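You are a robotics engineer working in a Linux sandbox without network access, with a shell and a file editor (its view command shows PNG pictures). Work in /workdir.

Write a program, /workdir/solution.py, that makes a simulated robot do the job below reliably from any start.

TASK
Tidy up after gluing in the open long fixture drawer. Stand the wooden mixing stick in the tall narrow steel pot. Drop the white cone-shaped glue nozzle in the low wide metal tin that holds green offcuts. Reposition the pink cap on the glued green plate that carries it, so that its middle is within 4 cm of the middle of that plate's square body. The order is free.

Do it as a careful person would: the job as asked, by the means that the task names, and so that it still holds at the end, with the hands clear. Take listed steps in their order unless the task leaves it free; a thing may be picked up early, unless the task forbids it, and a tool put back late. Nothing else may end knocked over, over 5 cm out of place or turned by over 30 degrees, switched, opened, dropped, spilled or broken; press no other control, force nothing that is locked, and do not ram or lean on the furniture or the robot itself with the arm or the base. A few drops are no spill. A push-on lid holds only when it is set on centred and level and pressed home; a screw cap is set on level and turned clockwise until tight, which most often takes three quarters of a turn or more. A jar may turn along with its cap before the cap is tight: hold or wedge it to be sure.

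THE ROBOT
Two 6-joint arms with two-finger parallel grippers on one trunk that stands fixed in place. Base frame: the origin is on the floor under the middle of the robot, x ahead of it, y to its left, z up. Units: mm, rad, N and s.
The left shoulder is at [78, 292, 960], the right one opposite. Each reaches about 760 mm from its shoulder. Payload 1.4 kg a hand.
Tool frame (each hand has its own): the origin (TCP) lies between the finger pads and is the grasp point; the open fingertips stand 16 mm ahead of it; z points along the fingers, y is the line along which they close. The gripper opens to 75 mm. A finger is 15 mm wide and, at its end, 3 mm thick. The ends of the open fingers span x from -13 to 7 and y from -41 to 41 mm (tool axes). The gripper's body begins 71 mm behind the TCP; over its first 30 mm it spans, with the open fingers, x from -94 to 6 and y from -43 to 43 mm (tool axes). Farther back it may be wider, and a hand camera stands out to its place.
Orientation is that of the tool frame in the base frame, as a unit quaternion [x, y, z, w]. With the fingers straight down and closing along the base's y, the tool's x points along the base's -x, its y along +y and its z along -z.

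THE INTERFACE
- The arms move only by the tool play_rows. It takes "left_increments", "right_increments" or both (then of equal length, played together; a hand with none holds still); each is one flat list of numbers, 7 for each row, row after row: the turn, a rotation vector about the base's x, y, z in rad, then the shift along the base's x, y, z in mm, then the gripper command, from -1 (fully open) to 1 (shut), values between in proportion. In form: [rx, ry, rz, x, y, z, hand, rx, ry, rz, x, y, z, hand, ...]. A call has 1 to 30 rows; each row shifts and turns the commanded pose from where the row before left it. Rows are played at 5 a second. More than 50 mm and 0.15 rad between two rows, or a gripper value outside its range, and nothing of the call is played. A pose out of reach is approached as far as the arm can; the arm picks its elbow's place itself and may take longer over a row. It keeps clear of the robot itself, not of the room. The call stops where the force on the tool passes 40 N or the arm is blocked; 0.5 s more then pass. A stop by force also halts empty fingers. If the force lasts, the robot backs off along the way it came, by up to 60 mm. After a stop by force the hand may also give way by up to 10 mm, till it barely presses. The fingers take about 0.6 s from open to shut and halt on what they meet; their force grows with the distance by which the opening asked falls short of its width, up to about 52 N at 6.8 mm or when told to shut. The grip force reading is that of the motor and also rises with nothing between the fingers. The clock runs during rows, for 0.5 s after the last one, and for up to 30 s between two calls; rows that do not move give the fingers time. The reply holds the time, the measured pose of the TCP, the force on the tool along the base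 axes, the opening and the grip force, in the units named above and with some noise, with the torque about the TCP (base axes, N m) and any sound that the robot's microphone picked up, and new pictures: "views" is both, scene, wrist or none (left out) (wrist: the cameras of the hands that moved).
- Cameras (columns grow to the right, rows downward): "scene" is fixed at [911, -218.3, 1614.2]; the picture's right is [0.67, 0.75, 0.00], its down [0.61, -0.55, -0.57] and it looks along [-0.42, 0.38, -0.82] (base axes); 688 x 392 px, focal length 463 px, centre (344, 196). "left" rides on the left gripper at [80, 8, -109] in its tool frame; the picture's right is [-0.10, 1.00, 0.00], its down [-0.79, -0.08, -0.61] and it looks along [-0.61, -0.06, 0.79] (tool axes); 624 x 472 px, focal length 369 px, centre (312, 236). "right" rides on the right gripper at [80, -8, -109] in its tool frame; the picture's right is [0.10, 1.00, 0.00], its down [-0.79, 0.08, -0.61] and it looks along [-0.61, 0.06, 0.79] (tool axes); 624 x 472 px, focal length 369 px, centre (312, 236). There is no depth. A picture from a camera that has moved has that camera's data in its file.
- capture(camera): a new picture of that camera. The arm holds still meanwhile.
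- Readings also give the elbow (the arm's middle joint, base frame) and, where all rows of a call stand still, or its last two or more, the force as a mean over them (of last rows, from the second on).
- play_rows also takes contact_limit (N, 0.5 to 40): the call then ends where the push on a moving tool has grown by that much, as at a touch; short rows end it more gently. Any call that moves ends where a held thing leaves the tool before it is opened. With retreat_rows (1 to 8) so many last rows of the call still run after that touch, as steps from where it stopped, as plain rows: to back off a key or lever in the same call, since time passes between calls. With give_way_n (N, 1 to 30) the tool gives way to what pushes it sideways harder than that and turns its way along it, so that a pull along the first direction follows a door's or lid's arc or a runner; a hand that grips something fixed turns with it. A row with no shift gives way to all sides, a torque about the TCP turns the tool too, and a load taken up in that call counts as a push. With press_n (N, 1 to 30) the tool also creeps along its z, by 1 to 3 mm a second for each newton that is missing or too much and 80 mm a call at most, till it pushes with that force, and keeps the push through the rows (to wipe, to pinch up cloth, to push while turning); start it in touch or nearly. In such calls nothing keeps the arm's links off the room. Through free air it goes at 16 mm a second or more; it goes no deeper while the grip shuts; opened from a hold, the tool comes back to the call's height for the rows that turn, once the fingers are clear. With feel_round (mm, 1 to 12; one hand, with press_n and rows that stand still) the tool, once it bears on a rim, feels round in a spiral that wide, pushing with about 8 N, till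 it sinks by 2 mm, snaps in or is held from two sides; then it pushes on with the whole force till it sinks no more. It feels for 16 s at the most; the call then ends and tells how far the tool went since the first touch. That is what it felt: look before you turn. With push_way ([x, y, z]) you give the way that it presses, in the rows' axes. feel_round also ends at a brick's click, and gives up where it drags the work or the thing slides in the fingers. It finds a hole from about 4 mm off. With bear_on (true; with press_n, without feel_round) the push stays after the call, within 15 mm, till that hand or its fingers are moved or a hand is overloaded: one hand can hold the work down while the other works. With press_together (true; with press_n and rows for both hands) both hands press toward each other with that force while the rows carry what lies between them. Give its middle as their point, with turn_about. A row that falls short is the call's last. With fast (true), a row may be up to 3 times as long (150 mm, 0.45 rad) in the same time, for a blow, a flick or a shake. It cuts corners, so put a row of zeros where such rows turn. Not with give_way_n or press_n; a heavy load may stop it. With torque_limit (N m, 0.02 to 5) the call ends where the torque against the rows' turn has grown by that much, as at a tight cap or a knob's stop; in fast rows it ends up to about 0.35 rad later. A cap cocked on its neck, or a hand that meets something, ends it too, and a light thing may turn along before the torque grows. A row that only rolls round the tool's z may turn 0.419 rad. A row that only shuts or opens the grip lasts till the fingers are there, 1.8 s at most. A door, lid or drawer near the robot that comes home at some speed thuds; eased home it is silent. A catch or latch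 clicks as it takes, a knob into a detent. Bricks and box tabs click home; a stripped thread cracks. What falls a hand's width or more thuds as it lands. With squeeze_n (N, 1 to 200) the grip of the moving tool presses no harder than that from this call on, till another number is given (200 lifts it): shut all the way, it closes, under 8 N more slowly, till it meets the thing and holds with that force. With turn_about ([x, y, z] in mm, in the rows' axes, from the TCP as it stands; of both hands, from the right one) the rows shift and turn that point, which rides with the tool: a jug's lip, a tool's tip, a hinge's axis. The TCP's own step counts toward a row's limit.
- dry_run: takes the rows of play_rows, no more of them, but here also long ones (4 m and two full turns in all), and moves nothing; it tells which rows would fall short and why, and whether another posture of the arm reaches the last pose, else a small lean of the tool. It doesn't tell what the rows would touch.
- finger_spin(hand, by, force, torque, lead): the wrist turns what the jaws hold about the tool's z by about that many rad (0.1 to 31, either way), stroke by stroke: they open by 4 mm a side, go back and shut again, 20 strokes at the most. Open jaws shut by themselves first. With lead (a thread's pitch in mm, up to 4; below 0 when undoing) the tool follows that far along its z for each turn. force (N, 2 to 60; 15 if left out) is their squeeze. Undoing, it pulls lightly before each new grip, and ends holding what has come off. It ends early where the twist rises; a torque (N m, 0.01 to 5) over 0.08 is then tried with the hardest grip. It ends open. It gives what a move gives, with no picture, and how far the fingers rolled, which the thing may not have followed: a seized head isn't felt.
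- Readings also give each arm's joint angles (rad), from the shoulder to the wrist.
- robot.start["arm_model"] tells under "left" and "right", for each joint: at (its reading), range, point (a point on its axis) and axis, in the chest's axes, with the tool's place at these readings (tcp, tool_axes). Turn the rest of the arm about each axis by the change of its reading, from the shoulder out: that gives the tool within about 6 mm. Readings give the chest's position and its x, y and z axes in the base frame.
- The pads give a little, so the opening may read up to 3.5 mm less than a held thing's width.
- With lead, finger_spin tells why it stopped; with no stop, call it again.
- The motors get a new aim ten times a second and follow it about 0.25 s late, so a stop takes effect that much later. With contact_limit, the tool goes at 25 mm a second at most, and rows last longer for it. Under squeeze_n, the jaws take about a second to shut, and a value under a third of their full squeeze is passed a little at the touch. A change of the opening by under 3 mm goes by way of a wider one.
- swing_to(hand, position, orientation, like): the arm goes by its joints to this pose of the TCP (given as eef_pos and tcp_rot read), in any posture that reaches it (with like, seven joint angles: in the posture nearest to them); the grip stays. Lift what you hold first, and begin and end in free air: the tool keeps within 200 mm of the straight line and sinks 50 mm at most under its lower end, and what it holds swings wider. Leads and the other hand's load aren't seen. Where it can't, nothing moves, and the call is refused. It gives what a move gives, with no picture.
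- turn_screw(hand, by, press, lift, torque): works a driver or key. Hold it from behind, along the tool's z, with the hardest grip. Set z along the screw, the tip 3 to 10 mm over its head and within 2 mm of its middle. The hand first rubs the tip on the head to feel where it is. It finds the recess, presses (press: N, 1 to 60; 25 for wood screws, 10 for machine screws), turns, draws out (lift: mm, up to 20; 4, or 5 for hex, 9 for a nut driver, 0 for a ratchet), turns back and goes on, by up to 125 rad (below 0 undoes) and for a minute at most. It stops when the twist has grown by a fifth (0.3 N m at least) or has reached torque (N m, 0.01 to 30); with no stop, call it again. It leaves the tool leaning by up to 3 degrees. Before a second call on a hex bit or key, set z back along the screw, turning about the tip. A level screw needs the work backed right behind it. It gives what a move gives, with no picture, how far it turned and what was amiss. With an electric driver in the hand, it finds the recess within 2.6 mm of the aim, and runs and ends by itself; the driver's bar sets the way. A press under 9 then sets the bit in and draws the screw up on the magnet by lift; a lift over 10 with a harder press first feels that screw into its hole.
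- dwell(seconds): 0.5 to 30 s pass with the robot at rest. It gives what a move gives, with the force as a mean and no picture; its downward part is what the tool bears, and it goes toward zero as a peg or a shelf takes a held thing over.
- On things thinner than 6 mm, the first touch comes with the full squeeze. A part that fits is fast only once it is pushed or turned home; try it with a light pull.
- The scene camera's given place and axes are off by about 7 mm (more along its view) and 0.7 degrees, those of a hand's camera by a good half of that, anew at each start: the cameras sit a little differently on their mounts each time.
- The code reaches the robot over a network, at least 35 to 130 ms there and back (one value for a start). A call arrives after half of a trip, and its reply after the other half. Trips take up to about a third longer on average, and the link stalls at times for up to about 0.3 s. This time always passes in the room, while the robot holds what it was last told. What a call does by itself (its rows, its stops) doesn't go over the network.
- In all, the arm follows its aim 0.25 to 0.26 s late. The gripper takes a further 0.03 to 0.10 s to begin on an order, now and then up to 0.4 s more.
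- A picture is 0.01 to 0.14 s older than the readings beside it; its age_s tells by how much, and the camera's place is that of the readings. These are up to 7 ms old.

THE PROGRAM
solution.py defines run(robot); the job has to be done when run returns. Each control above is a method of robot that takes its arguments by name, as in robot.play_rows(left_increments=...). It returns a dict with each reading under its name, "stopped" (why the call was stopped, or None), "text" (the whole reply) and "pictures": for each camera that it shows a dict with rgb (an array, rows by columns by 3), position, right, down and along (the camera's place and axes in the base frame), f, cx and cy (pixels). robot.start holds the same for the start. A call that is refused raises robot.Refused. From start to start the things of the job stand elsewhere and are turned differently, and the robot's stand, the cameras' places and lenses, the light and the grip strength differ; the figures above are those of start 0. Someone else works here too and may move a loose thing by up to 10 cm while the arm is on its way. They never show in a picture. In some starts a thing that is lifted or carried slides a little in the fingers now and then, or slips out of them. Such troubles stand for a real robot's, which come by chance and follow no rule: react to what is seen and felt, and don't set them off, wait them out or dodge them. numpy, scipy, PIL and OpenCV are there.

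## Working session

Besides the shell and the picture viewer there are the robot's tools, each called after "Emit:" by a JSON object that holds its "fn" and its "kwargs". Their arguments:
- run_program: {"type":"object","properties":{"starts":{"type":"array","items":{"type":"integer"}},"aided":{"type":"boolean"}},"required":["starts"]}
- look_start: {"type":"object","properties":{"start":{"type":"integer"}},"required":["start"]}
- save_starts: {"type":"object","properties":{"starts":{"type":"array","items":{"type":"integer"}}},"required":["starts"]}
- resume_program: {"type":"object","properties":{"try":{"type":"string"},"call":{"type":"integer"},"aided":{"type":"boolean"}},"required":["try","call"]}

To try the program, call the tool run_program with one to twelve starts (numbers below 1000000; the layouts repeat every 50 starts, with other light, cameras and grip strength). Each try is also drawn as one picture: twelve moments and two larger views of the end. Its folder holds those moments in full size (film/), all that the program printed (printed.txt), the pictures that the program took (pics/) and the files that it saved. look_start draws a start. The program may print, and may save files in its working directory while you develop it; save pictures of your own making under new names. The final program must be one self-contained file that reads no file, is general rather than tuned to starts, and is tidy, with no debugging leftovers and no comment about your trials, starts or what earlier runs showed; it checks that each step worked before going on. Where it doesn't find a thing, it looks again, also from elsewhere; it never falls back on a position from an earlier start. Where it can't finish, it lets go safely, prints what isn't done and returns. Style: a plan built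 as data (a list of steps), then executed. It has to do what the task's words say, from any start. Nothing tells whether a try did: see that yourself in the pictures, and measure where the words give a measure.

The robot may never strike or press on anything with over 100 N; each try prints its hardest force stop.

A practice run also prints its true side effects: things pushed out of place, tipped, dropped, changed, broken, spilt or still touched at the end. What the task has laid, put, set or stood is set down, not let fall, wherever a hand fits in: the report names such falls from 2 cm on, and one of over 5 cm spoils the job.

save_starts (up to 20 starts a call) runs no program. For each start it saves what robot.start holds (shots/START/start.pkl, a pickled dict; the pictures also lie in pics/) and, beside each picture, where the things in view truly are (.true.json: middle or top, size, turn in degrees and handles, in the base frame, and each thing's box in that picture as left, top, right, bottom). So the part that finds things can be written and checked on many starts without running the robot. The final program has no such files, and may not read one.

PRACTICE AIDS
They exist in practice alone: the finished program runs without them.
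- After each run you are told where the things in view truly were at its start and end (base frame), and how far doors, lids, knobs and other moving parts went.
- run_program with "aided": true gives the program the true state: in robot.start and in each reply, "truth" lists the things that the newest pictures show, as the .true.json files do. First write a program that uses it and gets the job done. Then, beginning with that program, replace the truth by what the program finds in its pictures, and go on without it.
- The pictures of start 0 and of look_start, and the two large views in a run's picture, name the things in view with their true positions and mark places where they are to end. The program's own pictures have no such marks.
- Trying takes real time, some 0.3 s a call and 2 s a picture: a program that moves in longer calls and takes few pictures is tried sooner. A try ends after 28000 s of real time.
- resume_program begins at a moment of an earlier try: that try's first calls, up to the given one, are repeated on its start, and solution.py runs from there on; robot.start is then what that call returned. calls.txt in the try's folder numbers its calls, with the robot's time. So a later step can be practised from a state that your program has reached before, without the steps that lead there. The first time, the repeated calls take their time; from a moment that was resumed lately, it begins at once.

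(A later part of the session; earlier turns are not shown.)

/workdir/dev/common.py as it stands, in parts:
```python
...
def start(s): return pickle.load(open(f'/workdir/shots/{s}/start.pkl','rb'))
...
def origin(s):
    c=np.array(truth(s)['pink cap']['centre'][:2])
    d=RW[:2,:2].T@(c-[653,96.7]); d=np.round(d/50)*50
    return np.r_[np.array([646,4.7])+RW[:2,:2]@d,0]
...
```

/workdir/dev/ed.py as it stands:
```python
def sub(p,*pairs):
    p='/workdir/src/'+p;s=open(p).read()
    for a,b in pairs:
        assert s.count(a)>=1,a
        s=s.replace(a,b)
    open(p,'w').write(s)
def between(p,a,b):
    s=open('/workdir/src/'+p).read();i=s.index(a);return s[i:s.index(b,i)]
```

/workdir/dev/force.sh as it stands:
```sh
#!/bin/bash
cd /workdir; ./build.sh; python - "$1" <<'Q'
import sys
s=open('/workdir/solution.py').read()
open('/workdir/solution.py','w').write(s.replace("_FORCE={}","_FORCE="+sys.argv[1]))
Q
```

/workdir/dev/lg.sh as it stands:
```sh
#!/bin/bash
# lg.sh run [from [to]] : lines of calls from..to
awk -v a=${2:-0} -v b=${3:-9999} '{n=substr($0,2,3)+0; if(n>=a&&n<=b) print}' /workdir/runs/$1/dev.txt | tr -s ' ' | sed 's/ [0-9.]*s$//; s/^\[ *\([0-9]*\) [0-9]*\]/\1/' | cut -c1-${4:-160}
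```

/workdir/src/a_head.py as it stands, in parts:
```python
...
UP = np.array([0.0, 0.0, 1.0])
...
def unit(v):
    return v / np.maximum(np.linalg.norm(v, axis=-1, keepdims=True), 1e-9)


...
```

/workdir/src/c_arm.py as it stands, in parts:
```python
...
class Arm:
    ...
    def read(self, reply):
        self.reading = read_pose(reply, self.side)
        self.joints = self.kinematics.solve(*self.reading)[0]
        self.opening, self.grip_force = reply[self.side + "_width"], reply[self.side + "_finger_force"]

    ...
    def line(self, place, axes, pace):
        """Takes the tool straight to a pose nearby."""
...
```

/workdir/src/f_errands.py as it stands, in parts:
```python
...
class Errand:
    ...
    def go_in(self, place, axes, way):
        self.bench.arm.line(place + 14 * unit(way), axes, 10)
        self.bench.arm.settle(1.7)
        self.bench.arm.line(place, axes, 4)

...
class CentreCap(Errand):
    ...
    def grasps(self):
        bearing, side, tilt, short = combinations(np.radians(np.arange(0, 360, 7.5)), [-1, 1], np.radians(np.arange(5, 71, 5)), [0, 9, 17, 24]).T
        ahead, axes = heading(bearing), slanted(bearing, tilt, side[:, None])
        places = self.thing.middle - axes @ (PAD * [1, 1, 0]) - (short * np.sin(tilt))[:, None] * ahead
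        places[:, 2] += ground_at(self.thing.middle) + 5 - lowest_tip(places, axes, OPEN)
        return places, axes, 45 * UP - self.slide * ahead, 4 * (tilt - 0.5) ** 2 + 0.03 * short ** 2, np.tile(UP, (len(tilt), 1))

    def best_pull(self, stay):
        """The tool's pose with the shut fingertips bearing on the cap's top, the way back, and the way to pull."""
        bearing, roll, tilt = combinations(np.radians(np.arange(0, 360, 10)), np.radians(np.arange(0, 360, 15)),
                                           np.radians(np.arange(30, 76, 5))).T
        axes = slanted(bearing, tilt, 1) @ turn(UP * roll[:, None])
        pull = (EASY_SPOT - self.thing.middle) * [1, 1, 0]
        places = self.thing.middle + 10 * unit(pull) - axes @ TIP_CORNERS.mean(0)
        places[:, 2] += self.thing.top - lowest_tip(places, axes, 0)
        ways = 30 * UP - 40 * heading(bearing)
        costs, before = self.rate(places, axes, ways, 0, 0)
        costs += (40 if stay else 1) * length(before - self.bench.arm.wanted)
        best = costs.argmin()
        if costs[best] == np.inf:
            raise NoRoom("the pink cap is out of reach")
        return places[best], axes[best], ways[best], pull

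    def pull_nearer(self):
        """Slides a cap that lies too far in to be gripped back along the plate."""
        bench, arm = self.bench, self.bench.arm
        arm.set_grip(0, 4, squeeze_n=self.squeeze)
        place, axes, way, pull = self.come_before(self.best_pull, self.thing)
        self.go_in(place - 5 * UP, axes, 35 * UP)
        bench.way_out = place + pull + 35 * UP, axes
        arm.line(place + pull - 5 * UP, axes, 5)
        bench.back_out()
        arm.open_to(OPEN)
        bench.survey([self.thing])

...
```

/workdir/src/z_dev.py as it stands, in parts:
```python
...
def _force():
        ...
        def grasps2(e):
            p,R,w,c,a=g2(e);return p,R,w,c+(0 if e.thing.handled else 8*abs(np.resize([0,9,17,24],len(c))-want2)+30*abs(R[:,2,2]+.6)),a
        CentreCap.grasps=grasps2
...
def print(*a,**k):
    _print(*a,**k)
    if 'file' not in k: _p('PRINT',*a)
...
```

Emit:
{"fn": "run_program", "kwargs": {"starts": [51,58,73,54], "aided": true}}

```text
start 51: the program ran to its end; ended at 306 s after 118 calls; force stops 0; side effects: none; picture: runs/030_start51/film.png
truly, at the start (base frame, mm): mixing stick middle [588.0, -15.0, 808.0], turned -45.0 degrees; stick pot middle [489.0, 0.0, 797.0], turned -139.0 degrees; glue nozzle middle [551.0, 125.0, 767.0], turned -45.0 degrees; scrap tin middle [734.0, 338.0, 785.0], turned -35.0 degrees; pink cap middle [724.0, 97.0, 815.0], turned -45.0 degrees; glued right-hand green plate middle [689.0, -22.0, 805.0], turned -45.0 degrees
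truly, at the end (base frame, mm): mixing stick middle [491.0, -17.0, 831.0], turned 96.0 degrees; stick pot middle [489.0, 0.0, 797.0], turned -139.0 degrees; scrap tin middle [734.0, 338.0, 785.0], turned -35.0 degrees; pink cap middle [709.0, 16.0, 815.0], turned -53.0 degrees; glued right-hand green plate middle [689.0, -22.0, 805.0], turned -45.0 degrees; long fixture drawer middle [733.0, 209.0, 752.0], slid to 420.0 (shut 0.0, open 420.0); glued left-hand green plate middle [983.0, 272.0, 805.0], turned -45.0 degrees
truly, parts that move: long fixture drawer slides from 0 (shut) to 420 (open) mm: 420 at the start, 420 to 420 on the way, 420 at the end
all done

start 58: the program ran to its end; ended at 308 s after 117 calls; force stops 0; side effects: none; picture: runs/030_start58/film.png
truly, at the start (base frame, mm): mixing stick middle [552.0, -50.0, 808.0], turned -45.0 degrees; stick pot middle [449.0, 22.0, 797.0], turned -109.0 degrees; glue nozzle middle [516.0, 89.0, 767.0], turned -45.0 degrees; scrap tin middle [616.0, 181.0, 785.0], turned 58.0 degrees; pink cap middle [688.0, 61.0, 815.0], turned -45.0 degrees; glued right-hand green plate middle [654.0, -58.0, 805.0], turned -45.0 degrees; sprue offcut middle [599.0, 181.0, 779.0], turned 58.0 degrees
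truly, at the end (base frame, mm): mixing stick middle [448.0, 5.0, 831.0], turned -6.0 degrees; stick pot middle [449.0, 22.0, 797.0], turned -109.0 degrees; glue nozzle middle [610.0, 182.0, 790.0], turned -74.0 degrees; scrap tin middle [616.0, 181.0, 785.0], turned 58.0 degrees; pink cap middle [690.0, -32.0, 815.0], turned -59.0 degrees; glued right-hand green plate middle [654.0, -58.0, 805.0], turned -45.0 degrees; sprue offcut middle [625.0, 165.0, 779.0], turned 58.0 degrees; sprue offcut middle [599.0, 181.0, 779.0], turned 58.0 degrees; sprue offcut middle [626.0, 196.0, 779.0], turned 58.0 degrees; long fixture drawer middle [697.0, 173.0, 752.0], slid to 419.9 (shut 0.0, open 420.0); glued left-hand green plate middle [948.0, 236.0, 805.0], turned -45.0 degrees; rubber stamp middle [230.0, -675.0, 799.0], turned -40.0 degrees
truly, parts that move: long fixture drawer slides from 0 (shut) to 420 (open) mm: 420 at the start, 419.9 to 420 on the way, 419.9 at the end
all done

start 73: the program ran to its end; ended at 292 s after 112 calls; force stops 0; side effects: none; picture: runs/030_start73/film.png
truly, at the start (base frame, mm): mixing stick middle [552.0, -50.0, 808.0], turned -45.0 degrees; stick pot middle [386.0, -3.0, 797.0], turned 132.0 degrees; glue nozzle middle [516.0, 89.0, 767.0], turned -45.0 degrees; scrap tin middle [711.0, 301.0, 785.0], turned 40.0 degrees; pink cap middle [688.0, 61.0, 815.0], turned -45.0 degrees; glued right-hand green plate middle [654.0, -58.0, 805.0], turned -45.0 degrees; short fixture drawer middle [556.0, -568.0, 750.0], slid to 0.0 (shut 0.0, open 420.0); rubber stamp middle [230.0, -675.0, 799.0], turned -40.0 degrees
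truly, at the end (base frame, mm): mixing stick middle [381.0, -19.0, 831.0], turned -19.0 degrees; stick pot middle [386.0, -3.0, 797.0], turned 132.0 degrees; glue nozzle middle [709.0, 303.0, 789.0], turned -88.0 degrees; scrap tin middle [711.0, 301.0, 785.0], turned 40.0 degrees; pink cap middle [681.0, -20.0, 815.0], turned -67.0 degrees; glued right-hand green plate middle [655.0, -58.0, 805.0], turned -45.0 degrees; long fixture drawer middle [697.0, 173.0, 752.0], slid to 419.9 (shut 0.0, open 420.0); sprue offcut middle [715.0, 283.0, 779.0], turned 41.0 degrees; sprue offcut middle [726.0, 313.0, 779.0], turned 40.0 degrees; glued left-hand green plate middle [948.0, 236.0, 805.0], turned -45.0 degrees; short fixture drawer middle [556.0, -568.0, 750.0], slid to 0.0 (shut 0.0, open 420.0); rubber stamp middle [230.0, -675.0, 799.0], turned -40.0 degrees
truly, parts that move: short fixture drawer slides from 0 (shut) to 420 (open) mm: 0 at the start, 0 to 0 on the way, 0 at the end; long fixture drawer slides from 0 (shut) to 420 (open) mm: 420 at the start, 419.9 to 420 on the way, 419.9 at the end
all done

start 54: the program ran to its end; ended at 313 s after 128 calls; force stops 0; side effects: none; picture: runs/030_start54/film.png
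truly, at the start (base frame, mm): mixing stick middle [517.0, -15.0, 808.0], turned -45.0 degrees; stick pot middle [412.0, 48.0, 797.0], turned 116.0 degrees; glue nozzle middle [480.0, 125.0, 767.0], turned -45.0 degrees; scrap tin middle [569.0, 223.0, 785.0], turned 174.0 degrees; pink cap middle [653.0, 97.0, 815.0], turned -45.0 degrees; glued right-hand green plate middle [619.0, -23.0, 805.0], turned -45.0 degrees; rubber stamp middle [194.0, -640.0, 799.0], turned -40.0 degrees; sprue offcut middle [551.0, 225.0, 779.0], turned 174.0 degrees; short fixture drawer middle [520.0, -533.0, 750.0], slid to 0.0 (shut 0.0, open 420.0); sprue offcut middle [576.0, 207.0, 779.0], turned 174.0 degrees; sprue offcut middle [579.0, 238.0, 779.0], turned 174.0 degrees; ink pad middle [261.0, -736.0, 768.0], turned -45.0 degrees; glued left-hand green plate middle [629.0, -606.0, 805.0], turned -45.0 degrees
truly, at the end (base frame, mm): mixing stick middle [410.0, 31.0, 831.0], turned -7.0 degrees; stick pot middle [412.0, 48.0, 797.0], turned 116.0 degrees; glue nozzle middle [566.0, 225.0, 789.0], turned -42.0 degrees; scrap tin middle [569.0, 223.0, 785.0], turned 174.0 degrees; pink cap middle [652.0, 1.0, 815.0], turned -69.0 degrees; glued right-hand green plate middle [620.0, -23.0, 805.0], turned -45.0 degrees; sprue offcut middle [576.0, 207.0, 779.0], turned 174.0 degrees; sprue offcut middle [551.0, 225.0, 779.0], turned 174.0 degrees; sprue offcut middle [580.0, 237.0, 779.0], turned -176.0 degrees; long fixture drawer middle [662.0, 208.0, 752.0], slid to 419.7 (shut 0.0, open 420.0); rubber stamp middle [194.0, -640.0, 799.0], turned -40.0 degrees; glued left-hand green plate middle [913.0, 271.0, 805.0], turned -45.0 degrees; short fixture drawer middle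 [520.0, -533.0, 750.0], slid to 0.0 (shut 0.0, open 420.0); ink pad middle [261.0, -736.0, 768.0], turned -45.0 degrees; glued left-hand green plate middle [629.0, -606.0, 805.0], turned -45.0 degrees
truly, parts that move: short fixture drawer slides from 0 (shut) to 420 (open) mm: 0 at the start, 0 to 0 on the way, 0 at the end; long fixture drawer slides from 0 (shut) to 420 (open) mm: 420 at the start, 419.7 to 420 on the way, 419.7 at the end
set the pink cap on the plate's middle: the pink cap is not in the hand
all done
```

```bash
cd /workdir && for d in runs/030_*; do echo == $d; grep -E "SHORT|TRUE|grip 0|pull|PRINT|REPLY| grasp " $d/dev.txt | tr -s ' ' | cut -c1-130 | awk '{k=$0; if ($0 ~ / grasp | pull /) {last=$0} else {if(last) print last; last=""; print}}' | grep -v "grip 0 -> 0.0" | head -22; done; ls runs/030_start51 runs/030_start51/film
```

```text
== runs/030_start51
[ 0 0] SHORT 17
[ 25 94] grasp [-208.9 0.9 782. ] z [0.41, 0.18, -0.89] y [-0.91, -0.02, -0.42] hold [35.1 0. 10. ] gap 9 room 71 0.1s
[ 30 104] grip 0 -> 19.4
[ 49 153] pull [-76.6 57.3 839.2] [0.77, 0.28, -0.57] [0.54, 0.2, 0.82] [ -8.6 -35.1 -0. ]
[ 55 163] TRUE moved pink cap [-60.1 70.4 815. ] -> [-61.5 61.9 815. ] [0. 0. 1.]
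[ 65 189] grasp [-75.3 54.1 820.1] z [0.78, 0.45, -0.42] y [-0.5, 0.87, 0.0] hold [-2.2 0. 16.9] gap 12 room 39 0.1s
[ 72 201] TRUE moved pink cap [-61.5 61.9 815. ] -> [-58.7 60.5 815. ] [0. 0. 1.]
[ 73 203] grip 0 -> 71.4
[ 84 228] grip 0 -> 0.2
[ 91 242] grasp [ -81.4 -145.2 817.7] z [0.42, 0.0, -0.91] y [0.91, 0.0, 0.42] hold [40. -0. 11.3] gap 5 room 16 0.0s
[ 99 258] TRUE moved mixing stick [ -77.1 -104.9 808. ] -> [ -72.8 -104.9 809. ] [-0. -1. -0.]
[ 99 258] grip 0 -> 7.1
[110 284] TRUE moved mixing stick [-149.2 -172.8 839. ] -> [-144.3 -174.9 831. ] [0.3 0.4 0.9]
[118 306] PRINT all done
== runs/030_start54
[ 0 0] SHORT 24
[ 17 67] grasp [-210. 2.3 780.2] z [0.57, 0.02, -0.82] y [-0.82, -0.03, -0.57] hold [34.2 0. 14.6] gap 2 room 152 0.1s
[ 25 81] TRUE moved glue nozzle [-202.4 -32.3 767. ] -> [-198.9 -33. 768. ] [ 0.1 -1. -0.1]
[ 25 81] grip 0 -> 19.9
[ 43 124] pull [-73.3 54.3 841.1] [0.54, 0.45, -0.71] [0.54, 0.45, 0.71] [ -8.8 -35.2 -0. ]
[ 50 136] TRUE moved pink cap [-59.6 69.5 815. ] -> [-63.1 60.3 815. ] [0. 0. 1.]
[ 59 161] grasp [-82.9 45.2 821.9] z [0.65, 0.5, -0.57] y [-0.61, 0.79, -0.0] hold [-6.3 0. 21. ] gap 14 room 89 0.1s
[ 65 175] TRUE moved pink cap [-61. 59.6 815. ] -> [-39.1 74.5 815. ] [0. 0. 1.]
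[ 65 175] PRINT set the pink cap on the plate's middle: the pink cap is not in the hand
[ 76 203] grasp [-43.9 73.5 821.1] z [0.75, 0.43, -0.5] y [-0.5, 0.87, 0.0] hold [ 4.7 -0. 3.9] gap 13 room 60 0.1s
[ 82 214] grip 0 -> 72.4
[ 99 253] grasp [ -80. -147.1 819.1] z [0.25, 0.17, -0.95] y [0.97, 0.0, 0.26] hold [38.7 0. 19. ] gap 7 room 31 0.1s
[108 269] grip 0 -> 7.1
[128 313] PRINT all done
== runs/030_start58
[ 0 0] SHORT 17
[ 25 112] grasp [-211. 2.6 781.4] z [0.57, -0.14, -0.81] y [-0.82, -0.04, -0.57] hold [32.3 0. 22. ] gap 3 room 103 0.2s
[ 32 125] TRUE moved glue nozzle [-201.5 -32.3 767. ] -> [-197.3 -33.7 768. ] [ 0.1 -1. -0.1]
[ 32 125] grip 0 -> 19.7
[ 43 148] grip 0 -> 0.3
[ 67 203] grasp [-80.3 59.3 821.1] z [0.8, 0.33, -0.5] y [-0.38, 0.92, 0.0] hold [-2.6 -0. 16.6] gap 13 room 67 0.1s
[ 73 214] grip 0 -> 70.9
[ 92 251] grasp [ -81.5 -143.4 817.7] z [0.42, 0.0, -0.91] y [0.91, 0.0, 0.42] hold [40. 0. 11.3] gap 5 room 35 0.0s
[102 268] grip 0 -> 6.9
[117 308] PRINT all done
== runs/030_start73
[ 0 0] SHORT 17
[ 24 104] grasp [-208.4 1.1 780.7] z [0.5, 0.01, -0.87] y [-0.87, -0.01, -0.5] hold [34.2 0. 14.8] gap 6 room 114 0.1s
[ 32 117] TRUE moved glue nozzle [-201.5 -32.3 767. ] -> [-197.3 -33.7 768. ] [ 0.1 -1. -0.1]
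[ 32 117] grip 0 -> 19.7
[ 51 161] pull [-73.6 55.8 842.9] [0.61, 0.35, -0.71] [0.72, 0.12, 0.68] [ -9.3 -34.7 -0. ]
[ 56 170] TRUE moved pink cap [-60.1 69.5 815. ] -> [-62.2 61.7 815. ] [0. 0. 1.]
[ 65 193] grasp [-74.6 47.9 821.9] z [0.58, 0.58, -0.57] y [-0.71, 0.71, 0.0] hold [-3. -0. 16.3] gap 14 room 42 0.1s
[ 71 204] grip 0 -> 71.5
[ 89 240] grasp [ -81.9 -143.4 817.7] z [0.42, -0.0, -0.91] y [0.91, -0.0, 0.42] hold [40. -0. 11.3] gap 5 room 39 0.0s
[ 96 254] grip 0 -> 7.2
[107 279] grip 0 -> 0.1
[112 292] PRINT all done
runs/030_start51:
calls.txt
dev.txt
film
film.png
fric.pkl
log.pkl
pics
printed.txt
solution.py

runs/030_start51/film:
00_0s.png
01_20s.png
02_46s.png
03_65s.png
04_87s.png
05_106s.png
06_130s.png
07_153s.png
08_181s.png
09_235s.png
10_272s.png
11_306s.png
```

```bash
cd /workdir && cat dev/capmap.py; python - <<'P'
import pickle,numpy as np
np.set_printoptions(precision=1,suppress=True,linewidth=200)
for run,a,b in(('030_start51',50,56),('030_start73',52,57),('030_start54',44,51)):
    print(run)
    for f in pickle.load(open('runs/%s/fric.pkl'%run,'rb')):
        if a<=f['n']<=b: print(f['n'],f['t'],'miss',f['miss'],'off',f['offset'][:3],'F',f['force'])
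P
dev/lg.sh 030_start51 46 58 140; dev/lg.sh 030_start58 43 52 140
```

```text
from mock import *
rows={}
for st in map(int,sys.argv[1:]):
    b=bench_for(st);e=CentreCap(b,b.cap)
    rows.setdefault('h',[]).append(('st %d o%s'%(st,origin(st)[:2].round())).ljust(27))
    for y in (86,66,46,26,6,-14):
        o=''
        for x in (-75,-50,-25,-10,5,20,35,50):
            b.cap.place_at(np.array([x,y,815.]),UP)
            try:
                p,R,way,hold=e.best_grasp(1);q,room=b.arm.solve(p,R);o+='%3d'%min(b.gaps(q,e.opening,without=[e.thing]),room)
            except Trouble: o+='  .'
        rows.setdefault(y,[]).append(o+'   ')
for k,v in rows.items(): print(str(k).rjust(4),*v)
030_start51
50 154.7 miss [1.  0.7 0.8] off [ 1.3  0.1 -0.5] F [-4.1, 2.6, 1.2]
51 156.6 miss [1.3 0.6 1.5] off [ 1.9  0.  -0.1] F [-6.2, 3.2, 2.2]
52 157.7 miss [-1.3  1.1  0.7] off [ 2.5 -0.2  0.6] F [-2.1, 0.8, 1.2]
53 158.7 miss [-1.1 -0.3 -1. ] off [2.5 0.6 0.9] F [-0.8, 1.2, -1.3]
54 160.4 miss [ 0.  -0.6 -2.5] off [2.  0.9 0.4] F [-1.7, 0.6, 2.0]
55 162.8 miss [-2.  -2.1 -3.1] off [ 1.8  0.7 -0.8] F [5.2, -1.6, -1.3]
56 164.7 miss [1.9 0.2 6. ] off [ 0.3  0.7 -2.3] F [0.7, 1.1, -2.9]
030_start73
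52 162.9 miss [0.3 0.2 0.8] off [1.7 0.5 2.4] F [-0.2, 0.0, -2.5]
53 164.7 miss [-0.1 -0.5 -2. ] off [1.8 0.5 2.8] F [-7.2, 3.6, 1.0]
54 165.7 miss [ 0.1 -0.6 -1.5] off [1.7 0.3 1.8] F [-7.0, 2.8, 0.2]
55 167.2 miss [-0.5 -0.3 -1.7] off [1.5 0.1 1.1] F [-0.6, 0.2, 2.1]
56 169.7 miss [-0.9 -0.8 -0.1] off [1.3 0.1 0.2] F [5.1, -2.6, -0.3]
57 171.5 miss [0.8 1.1 4. ] off [0.7 0.1 0.2] F [0.6, -0.1, -3.1]
030_start54
44 126.9 miss [ 1.3 -0.1 -2.2] off [ 1.4 -1.2  0.2] F [-1.0, 1.6, -1.4]
45 128.8 miss [-0.9  0.8  3.3] off [ 1.9 -1.7 -0.9] F [-7.0, 3.0, 1.1]
46 129.8 miss [-0.2  0.5  2.6] off [ 1.9 -1.1  0.7] F [5.3, -4.0, -1.9]
47 130.9 miss [0.  0.5 2.4] off [ 1.9 -0.9  2. ] F [2.6, -1.8, -2.0]
48 131.9 miss [-0.1  0.5  0.5] off [ 2.1 -0.7  3.2] F [3.1, -2.4, -2.3]
49 133.6 miss [-1.3 -1.2 -3.3] off [ 2.3 -0.5  3.4] F [-0.1, -0.7, 2.2]
50 136.1 miss [-1.3 -2.5 -1.9] off [ 1.4 -0.5  1.8] F [6.1, -2.8, -1.5]
51 137.8 miss [1.  0.2 1.9] off [-0.  -0.9  0.8] F [1.5, -0.3, -2.3]
46 look 10 sup 103 fits 11 [-231 179 930]
46 search_nearby steel pot 2 0.24 err [1.3 1.1 0.5] 0deg
46 is_in_vessel glue nozzle 2 0.32 err [ 1.2 4.2 -0.9] 58deg
47 grip 0 -> 0.0
47 pull [-77.3 56.4 839.2] [0.77, 0.28, -0.57] [0.54, 0.2, 0.82] [ -7.7 -34.3 -0. ]
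49 look 11 sup 80 fits 12 [-116 45 869]
49 search_nearby steel pot 2 0.24 err [1.6 0.8 0.5] 0deg
49 search_nearby scrap tin 2 0.26 err [-2.7 3.8 0. ] 0deg
49 pull [-76.6 57.3 839.2] [0.77, 0.28, -0.57] [0.54, 0.2, 0.82] [ -8.6 -35.1 -0. ]
54 miss [-0. 0.2 -0.1 0.2 -0.3 -0.1] [ 0. -0.6 -2.5]
55 TRUE moved pink cap [-60.1 70.4 815. ] -> [-61.5 61.9 815. ] [0. 0. 1.]
43 grip 0 -> 0.3
46 look 10 sup 122 fits 11 [-207 108 891]
46 is_in_vessel glue nozzle 2 0.38 err [-1.9 11.7 5.9] 67deg
47 grip 0 -> 0.0
47 pull [-75.1 53.8 841.5] [0.72, 0.26, -0.64] [-0.67, 0.03, -0.74] [ -8.5 -34.2 -0. ]
51 look 11 sup 76 fits 12 [-115 42 872]
51 pull [-74.9 53.6 841.5] [0.72, 0.26, -0.64] [-0.67, 0.03, -0.74] [ -8.9 -33.9 -0. ]
```

```bash
cd /workdir && python - <<'P'
import sys;sys.path.insert(0,'dev')
from ed import sub
sub('f_errands.py',
('''        self.go_in(place - 5 * UP, axes, 35 * UP)
''','''        self.go_in(place - 11 * UP, axes, 35 * UP)
'''),
("arm.line(place + pull - 5 * UP, axes, 5)","arm.line(place + pull - 11 * UP, axes, 5)"),
("self.thing.middle + 10 * unit(pull)","self.thing.middle + 6 * unit(pull)"),
("[0, 9, 17, 24]","[0, 9, 17]"))
sub('z_dev.py',("np.resize([0,9,17,24]","np.resize([0,9,17]"))
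P
dev/force.sh "{'pull':(-70,35)}"; cd dev; OMP_NUM_THREADS=1 python capmap.py 1 8 23 5; sed -n 44,48p ../runs/030_start51/calls.txt | cut -c1-100
```

```text
1601 solution.py
   h st 1 o[717.   5.]           st 8 o[681. -31.]           st 23 o[681. -31.]          st 5 o[681.  40.]          
  86  11 11  8  .  .  .  .  .     12 11 11 11  6  .  .  .     11 11 11 11  5  .  .  .     12 12 12 11  8  0  .  .   
  66  11 11 11  4  .  .  .  .     12 12 11  9  7  0  .  .     11 11 11 11  8  0  .  .     12 12 12 11 10  8  .  .   
  46  11 11 11  9  2  .  .  .     12 12 11  9  9  0  .  .     11 11 11  9  9  0  .  .     12 12 12 12 10  8  .  .   
  26  11 11 11 11  4  .  .  .     10 12 12  9  9  6  .  .     11 11 11  9  9  6  .  .     13 13 12 12  8  8  .  .   
   6  11  7  9 11  9  3  .  .      8 11 11 11  9  6  .  .      9 11  9 11  9  6  .  .     14 11 12 12 11  7  1  .   
 -14  10  9 10 11 11  6  .  .      8 12 12 12 11 10  .  .     11 12 10 12 11  6  .  .     13 12 13 12 11  9  3  .   
44 138.5 s play_rows
45 139.6 s play_rows
46 140.4 s play_rows
47 149.1 s play_rows
48 151.8 s play_rows
```

Emit:
{"fn": "run_program", "kwargs": {"starts": [53,68], "aided": true}}

```text
start 53: the program ran to its end; ended at 326 s after 115 calls; force stops 0; side effects: none; picture: runs/031_start53/film.png
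truly, at the start (base frame, mm): mixing stick middle [552.0, -50.0, 808.0], turned -45.0 degrees; stick pot middle [414.0, 21.0, 797.0], turned -16.0 degrees; glue nozzle middle [516.0, 89.0, 767.0], turned -45.0 degrees; scrap tin middle [668.0, 269.0, 785.0], turned -35.0 degrees; pink cap middle [688.0, 61.0, 815.0], turned -45.0 degrees; glued right-hand green plate middle [654.0, -58.0, 805.0], turned -45.0 degrees
truly, at the end (base frame, mm): mixing stick middle [406.0, 5.0, 832.0], turned 11.0 degrees; stick pot middle [414.0, 20.0, 797.0], turned -16.0 degrees; glue nozzle middle [669.0, 268.0, 789.0], turned -15.0 degrees; scrap tin middle [669.0, 269.0, 785.0], turned -35.0 degrees; pink cap middle [690.0, -33.0, 815.0], turned -36.0 degrees; glued right-hand green plate middle [655.0, -59.0, 805.0], turned -45.0 degrees; long fixture drawer middle [698.0, 173.0, 752.0], slid to 419.4 (shut 0.0, open 420.0); glued left-hand green plate middle [949.0, 236.0, 805.0], turned -45.0 degrees; rubber stamp middle [230.0, -675.0, 799.0], turned -40.0 degrees
truly, parts that move: long fixture drawer slides from 0 (shut) to 420 (open) mm: 420 at the start, 419.4 to 420 on the way, 419.4 at the end
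all done

start 68: the program ran to its end; ended at 393 s after 137 calls; force stops 0; side effects: none; picture: runs/031_start68/film.png
truly, at the start (base frame, mm): mixing stick middle [552.0, -50.0, 808.0], turned -45.0 degrees; stick pot middle [380.0, -14.0, 797.0], turned 129.0 degrees; glue nozzle middle [516.0, 89.0, 767.0], turned -45.0 degrees; scrap tin middle [677.0, 228.0, 785.0], turned -141.0 degrees; pink cap middle [688.0, 61.0, 815.0], turned -45.0 degrees; glued right-hand green plate middle [654.0, -58.0, 805.0], turned -45.0 degrees
truly, at the end (base frame, mm): mixing stick middle [380.0, -31.0, 831.0], turned 0.0 degrees; stick pot middle [380.0, -14.0, 797.0], turned 129.0 degrees; glue nozzle middle [677.0, 228.0, 789.0], turned -99.0 degrees; scrap tin middle [677.0, 228.0, 785.0], turned -141.0 degrees; pink cap middle [675.0, -20.0, 815.0], turned -35.0 degrees; glued right-hand green plate middle [655.0, -58.0, 805.0], turned -45.0 degrees; long fixture drawer middle [697.0, 173.0, 752.0], slid to 420.0 (shut 0.0, open 420.0); glued left-hand green plate middle [948.0, 236.0, 805.0], turned -45.0 degrees
truly, parts that move: long fixture drawer slides from 0 (shut) to 420 (open) mm: 420 at the start, 420 to 420 on the way, 420 at the end
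all done
```

```bash
cd /workdir && for d in runs/031_*; do echo == $d; grep -E "TRUE|pull|PRINT|REPLY|MISS" $d/dev.txt | tr -s ' ' | cut -c1-130; done; python - <<'P'
import pickle,numpy as np,re
np.set_printoptions(precision=1,suppress=True,linewidth=200)
for run in('031_start53','031_start68'):
    n=int([l for l in open('runs/%s/dev.txt'%run) if ' pull ' in l][-1][1:4])
    for f in pickle.load(open('runs/%s/fric.pkl'%run,'rb')):
        if n+2<=f['n']<=n+8: print(f['n'],f['t'],'miss',f['miss'],'off',f['offset'][:3],'F',f['force'])
P
```

```text
== runs/031_start53
[ 53 188] pull [-74.6 59.1 841.5] [0.66, 0.38, -0.64] [0.41, 0.53, 0.74] [ -8.3 -35. -0. ]
[ 55 192] pull [-73.7 59.1 841.5] [0.66, 0.38, -0.64] [0.41, 0.53, 0.74] [ -9.4 -34.9 -0. ]
[100 286] TRUE moved mixing stick [ -76.4 -105.1 808. ] -> [ -86.3 -103.7 810. ] [-0. -1. 0.]
[115 326] PRINT all done
== runs/031_start68
[ 38 121] pull [-74.2 60.5 840.2] [0.72, 0.26, -0.64] [0.6, 0.22, 0.77] [ -9.4 -34.1 -0. ]
[ 40 125] pull [-74.2 61. 840.2] [0.72, 0.26, -0.64] [0.6, 0.22, 0.77] [ -9.4 -34.5 -0. ]
[ 89 232] MISSING ['steel pot']
[ 98 262] MISSING ['steel pot']
[106 295] MISSING ['steel pot']
[114 329] MISSING ['steel pot']
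[137 393] PRINT all done
57 196.6 miss [-0.5 -0.1 -1.1] off [-0.2  0.1  2.1] F [-3.6, 0.9, 1.2]
58 198.2 miss [-2.7 -0.7 -7.4] off [-0.3  0.2  1.5] F [0.0, -1.1, 2.4]
59 200.7 miss [-1.6 -2.2 -2.3] off [-1.4  0.9 -2.3] F [5.3, -1.3, -1.8]
60 202.5 miss [ 5.1 -0.5  7.3] off [-2.7  0.6 -3.4] F [-0.3, -0.2, -2.1]
61 204.6 miss [ 3.7 -0.1  4.1] off [-1.2 -1.3  0.3] F [-0.7, 0.8, -1.8]
62 207.4 miss [0.2 2.1 2.4] off [-1.2 -1.3  0.3] F [-6.2, 4.5, -0.7]
63 208.4 miss [-0.4  1.5  1.7] off [-0.4 -0.6  1.5] F [-7.7, 5.6, 0.0]
42 128.9 miss [-0.4  1.2 -0.7] off [1.9 0.4 2.3] F [-7.4, 3.6, 1.7]
43 130.5 miss [-3.8 -0.3 -8.7] off [2.2 1.  2. ] F [-5.4, 1.9, 2.7]
44 132.8 miss [-4.9 -3.9 -9.7] off [ 0.7  2.2 -2.3] F [5.6, -3.5, -0.4]
45 134.6 miss [ 4.9  1.2 11.7] off [-2.5  2.7 -7. ] F [0.5, 1.0, -2.0]
46 136.8 miss [ 4.9  1.4 10.6] off [-0.3  1.3 -1.3] F [1.2, -0.3, -2.4]
47 138.7 miss [2.4 0.2 3.7] off [-0.3  1.3 -1.3] F [-6.5, 4.4, 0.4]
48 139.7 miss [1.3 0.9 1.9] off [0.7 0.5 0.5] F [-5.1, 3.0, 0.6]
```

```bash
cd /workdir && dev/lg.sh 031_start68 84 124 130 | grep -v miss; grep " look " runs/031_start68/dev.txt | awk '$2<45' | tail -2; cat dev/sh.py | head -30
```

```text
84 grip 0 -> 7.2
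86 put [-222.9 -201.1 881.3] z [0.59, 0.79, -0.15] axis [-0.11, -0.11, -0.99] gap 17 room 43
89 measure_hold mixing stick 1 0.17 err [-1.7 2. 4.9] 4deg
89 look 16 sup 0 fits 16 [-214 -193 974]
89 search_nearby steel pot 2 0.19 err [11.6 4.3 0.5] 0deg
89 MISSING ['steel pot']
93 measure_hold mixing stick 1 0.11 err [ 2.4 -3.6 -4.5] 7deg
93 look 17 sup 92 fits 17 [-212 -178 897]
93 search_over steel pot 2 0.44 err [-0.9 0.5 0.5] 0deg
95 look 18 sup 58 fits 18 [-223 -118 925]
95 search_over steel pot 3 0.59 err [-0.2 0.7 0.5] 0deg
95 put [-210.9 -192.9 878.6] z [0.33, 0.9, -0.28] axis [-0.22, -0.22, -0.95] gap 34 room 33
98 measure_hold mixing stick 1 0.16 err [0.3 0.1 6.4] 8deg
98 look 19 sup 119 fits 19 [-191 -175 962]
98 search_nearby steel pot 2 0.17 err [10.4 6.1 0.5] 0deg
98 MISSING ['steel pot']
100 measure_hold mixing stick 1 0.16 err [-0.4 7.2 -4.5] 6deg
100 look 20 sup 90 fits 20 [-217 -201 922]
100 search_over steel pot 2 0.44 err [0.3 1.2 0.5] 0deg
103 look 21 sup 49 fits 21 [-209 -217 895]
103 search_over steel pot 3 0.52 err [-2.1 2.1 0.5] 0deg
103 put [-207.9 -208.5 877.4] z [0.55, 0.82, -0.18] axis [-0.31, 0.0, -0.95] gap 28 room 37
106 measure_hold mixing stick 1 0.15 err [-0.9 -0.6 10.1] 19deg
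106 look 22 sup 0 fits 21 [-178 -208 966]
106 search_nearby steel pot 2 0.15 err [ 3.6 10. 0.5] 0deg
106 MISSING ['steel pot']
109 look 23 sup 48 fits 22 [-232 -227 903]
109 search_over steel pot 2 0.47 err [-2.3 2.3 0.5] 0deg
112 measure_hold mixing stick 1 0.08 err [-1.3 10.1 -4.7] 2deg
112 look 24 sup 92 fits 23 [-203 -197 894]
112 search_over steel pot 3 0.48 err [-1.6 2. 0.5] 0deg
112 put [-212.4 -191.6 878.6] z [0.33, 0.9, -0.28] axis [-0.22, -0.22, -0.95] gap 34 room 33
114 measure_hold mixing stick 1 0.16 err [-0.7 1.7 3.6] 9deg
114 look 25 sup 110 fits 24 [-193 -174 962]
114 search_nearby steel pot 2 0.18 err [9.2 5.7 0.5] 0deg
114 MISSING ['steel pot']
116 measure_hold mixing stick 1 0.15 err [-1.4 10.4 -4.1] 4deg
116 look 26 sup 118 fits 25 [-217 -196 913]
116 search_over steel pot 2 0.45 err [-0.2 1.8 0.5] 0deg
119 look 27 sup 47 fits 26 [-201 -192 888]
119 search_over steel pot 3 0.57 err [-1.5 1.7 0.5] 0deg
119 put [-212.5 -207.5 878.6] z [0.36, -0.89, -0.29] axis [-0.22, 0.22, -0.95] gap 35 room 40
121 measure_hold mixing stick 1 0.01 err [-0.8 0.7 -0.4] 8deg
121 look 28 sup 0 fits 26 [-190 -227 967]
121 search_nearby steel pot 2 0.18 err [9.2 5.8 0.5] 0deg
121 put [-212.5 -207.5 878.6] z [0.36, -0.89, -0.29] axis [-0.22, 0.22, -0.95] gap 35 room 40
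[135  387] look 29 sup 72 fits 27 [-243 -187  981]
[137  393] look 30 sup 94 fits 28 [-148    8  896]
from lib import *
L=loadlog(sys.argv[1]);ims=[]
for a in sys.argv[2:]:
    im=draw(L[int(a.rstrip('s'))],int(a.endswith('s')));cv2.putText(im,a,(5,20),0,.7,(255,0,0),2);ims.append(im[:392,:624] if not a.endswith('s') else im[:,40:664])
save(grid(ims,2 if len(ims)<5 else 3))
```

```bash
cd /workdir/dev && python sh.py 031_start68 19 19s 16 16s 28s 8
```

```text
(no output)
```

View /workdir/dev/a.png

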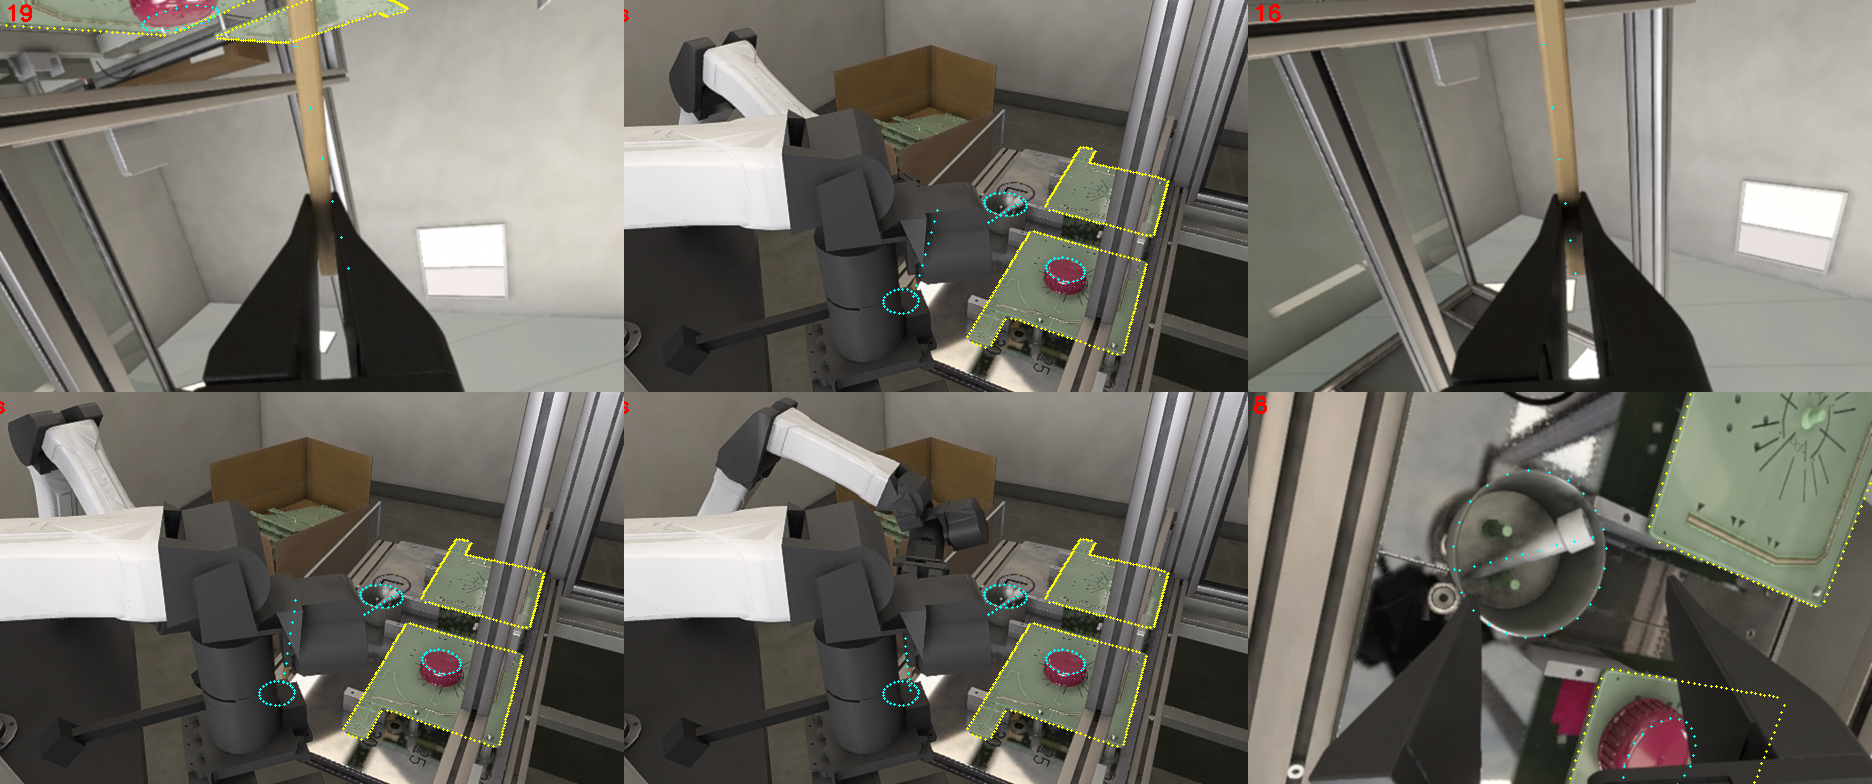

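```bash
cd /workdir/dev && cat lib.py | head -50; python - <<'P'
from lib import *
import json,glob
for st in list(range(0,40,3))+[18]:
    s=start(st);print(st,np.round(s['pictures']['scene']['position']),round(s['pictures']['scene']['f']),'R',np.round(s['right_eef_pos']),np.round(s['right_elbow']),'L',np.round(s['left_eef_pos']),origin(st)[:2].round())
f=sorted(glob.glob('/workdir/runs/031_start68/pics/*scene.json'))[0];print(open(f).read()[:400])
print(np.round(start(0)['arm_model']['right']['range'],2))
P
```

```text
import sys,glob; sys.path.insert(0,'/workdir/dev')
exec(''.join(open(f).read() for f in sorted(glob.glob('/workdir/src/[a-y]_*.py'))))
from common import truth,start,RW,origin,zoom,save,grid,pickle,json
np.set_printoptions(precision=2,suppress=True,linewidth=220)
def viewW(pic,o):
    v=View(pic);v.place=RW.T@(v.place-o);v.axes=RW.T@v.axes;return v
def mark(im,uv,col=(255,0,0),k=1,r=1):
    for a in np.reshape(uv,(-1,2)):
        if abs(a).max()<3000: cv2.circle(im,tuple((a*k).astype(int).tolist()),r,col,-1)
NAMES={'mixing stick':'mixing stick','glue nozzle':'glue nozzle','pink cap':'pink cap','steel pot':'stick pot','scrap tin':'scrap tin'}
def packv(v): return (v.rgb,v.focal,v.centre,v.place,v.axes,v.clear.astype(np.uint8))
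def unpackv(t):
    v=View(dict(rgb=t[0],f=t[1],cx=t[2][0],cy=t[2][1]),t[3],t[4]);v.clear=t[5].astype(np.float32);return v
def trueW(s,name): return RW.T@(np.array(truth(s)[NAMES[name]]['centre'])-origin(s))

def unp(t):
    rgb=cv2.imdecode(t[0],1);v=View(dict(rgb=rgb,f=t[1],cx=t[2][0],cy=t[2][1]),t[3],t[4])
    v.clear=np.unpackbits(t[5])[:v.clear.size].reshape(v.clear.shape).astype(np.float32);v.fitted=v.support=t[6];return v
def loadlog(run): return pickle.load(open(f'/workdir/runs/{run}/log.pkl','rb'))
CLS={c.name:c for c in(Pot,Tin,Cap,Stick,Nozzle)}
def outline(th,m,a):
    if isinstance(th,Rod): return m+np.linspace(-th.half,th.half,9)[:,None]*a
    return m+a*th.height/2+th.ring(a[None],24)[0]*(th.radius-(3 if isinstance(th,Cap) else 0))
def draw(e,k=0,z=1):
    v=unp(e['views'][k]);im=cv2.resize(v.rgb,None,fx=z,fy=z,interpolation=cv2.INTER_CUBIC)
    P=plate_edges(v)[0];P=P[(P-v.place)@v.axes[:,2]>30];mark(im,v.pixel(P),(255,255,0),z)
    for n,c in CLS.items():
        if NAMES[n] in e['truth']:
            m,a=e['truth'][NAMES[n]];mark(im,v.pixel(outline(c(),m,a if issubclass(c,Rod) or a[2]>0 else -a)),(0,255,255),z)
    return im
0 [ 911. -218. 1614.] 463 R [ 260.  -78. 1026.] [ 119. -247. 1214.] L [ 274.  191. 1026.] [646.   5.]
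3 [1013.  311. 1546.] 427 R [ 307. -300.  884.] [ 117. -300. 1221.] L [ 250.  110. 1026.] [681. -31.]
6 [ 791. 1090. 1580.] 538 R [ 499. -300.  891.] [ 287. -300. 1123.] L [ 288.  271. 1026.] [646.  75.]
9 [1112.   62. 1626.] 389 R [ 254. -102. 1026.] [ 108. -264. 1220.] L [ 300.  148. 1026.] [681. -31.]
12 [ 986.  592. 1460.] 384 R [ 307. -298.  884.] [ 116. -300. 1222.] L [ 302.  249. 1025.] [681.  40.]
15 [ 599.  587. 1554.] 518 R [ 306. -298.  884.] [ 117. -299. 1223.] L [ 313.  241. 1026.] [646.   5.]
18 [1069.  452. 1449.] 426 R [ 253. -104. 1026.] [ 108. -262. 1220.] L [ 275.  184. 1026.] [681. -31.]
21 [ 952.  470. 1646.] 358 R [ 262.  -73. 1026.] [ 125. -240. 1215.] L [ 278.  188. 1026.] [717.   5.]
24 [ 320. -503. 1589.] 538 R [ 306. -298.  885.] [ 117. -297. 1224.] L [ 286.  176. 1026.] [681.  40.]
27 [ 843.  610. 1593.] 392 R [ 260.  -82. 1026.] [ 118. -250. 1217.] L [ 287.  173. 1026.] [681. -31.]
30 [ 738.  657. 1457.] 481 R [ 306. -300.  884.] [ 115. -300. 1220.] L [ 286.  176. 1026.] [681.  40.]
33 [1034.   -6. 1580.] 371 R [ 259.  -77. 1026.] [ 125. -240. 1216.] L [ 276.  190. 1026.] [646.   5.]
36 [ 488.  653. 1605.] 538 R [ 308. -300.  885.] [ 114. -301. 1226.] L [ 282.  176. 1027.] [681.  40.]
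39 [1145.  -88. 1468.] 398 R [ 306. -298.  884.] [ 116. -297. 1220.] L [ 290.  164. 1027.] [681.  40.]
18 [1069.  452. 1449.] 426 R [ 253. -104. 1026.] [ 108. -262. 1220.] L [ 275.  184. 1026.] [681. -31.]
{"position": [217.2, -637.5, 1442.2], "right": [0.9524, -0.3047, 0.0], "down": [-0.1615, -0.5047, -0.8481], "along": [0.2584, 0.8077, -0.5299], "f": 538.5, "cx": 344.0, "cy": 196.0, "age_s": 0.07}
[[-2.58  3.02]
 [-1.54  2.06]
 [ 0.    0.  ]
 [ 0.03  3.05]
 [-1.54  1.54]
 [ 0.03  3.11]
 [-2.06  2.06]]
```

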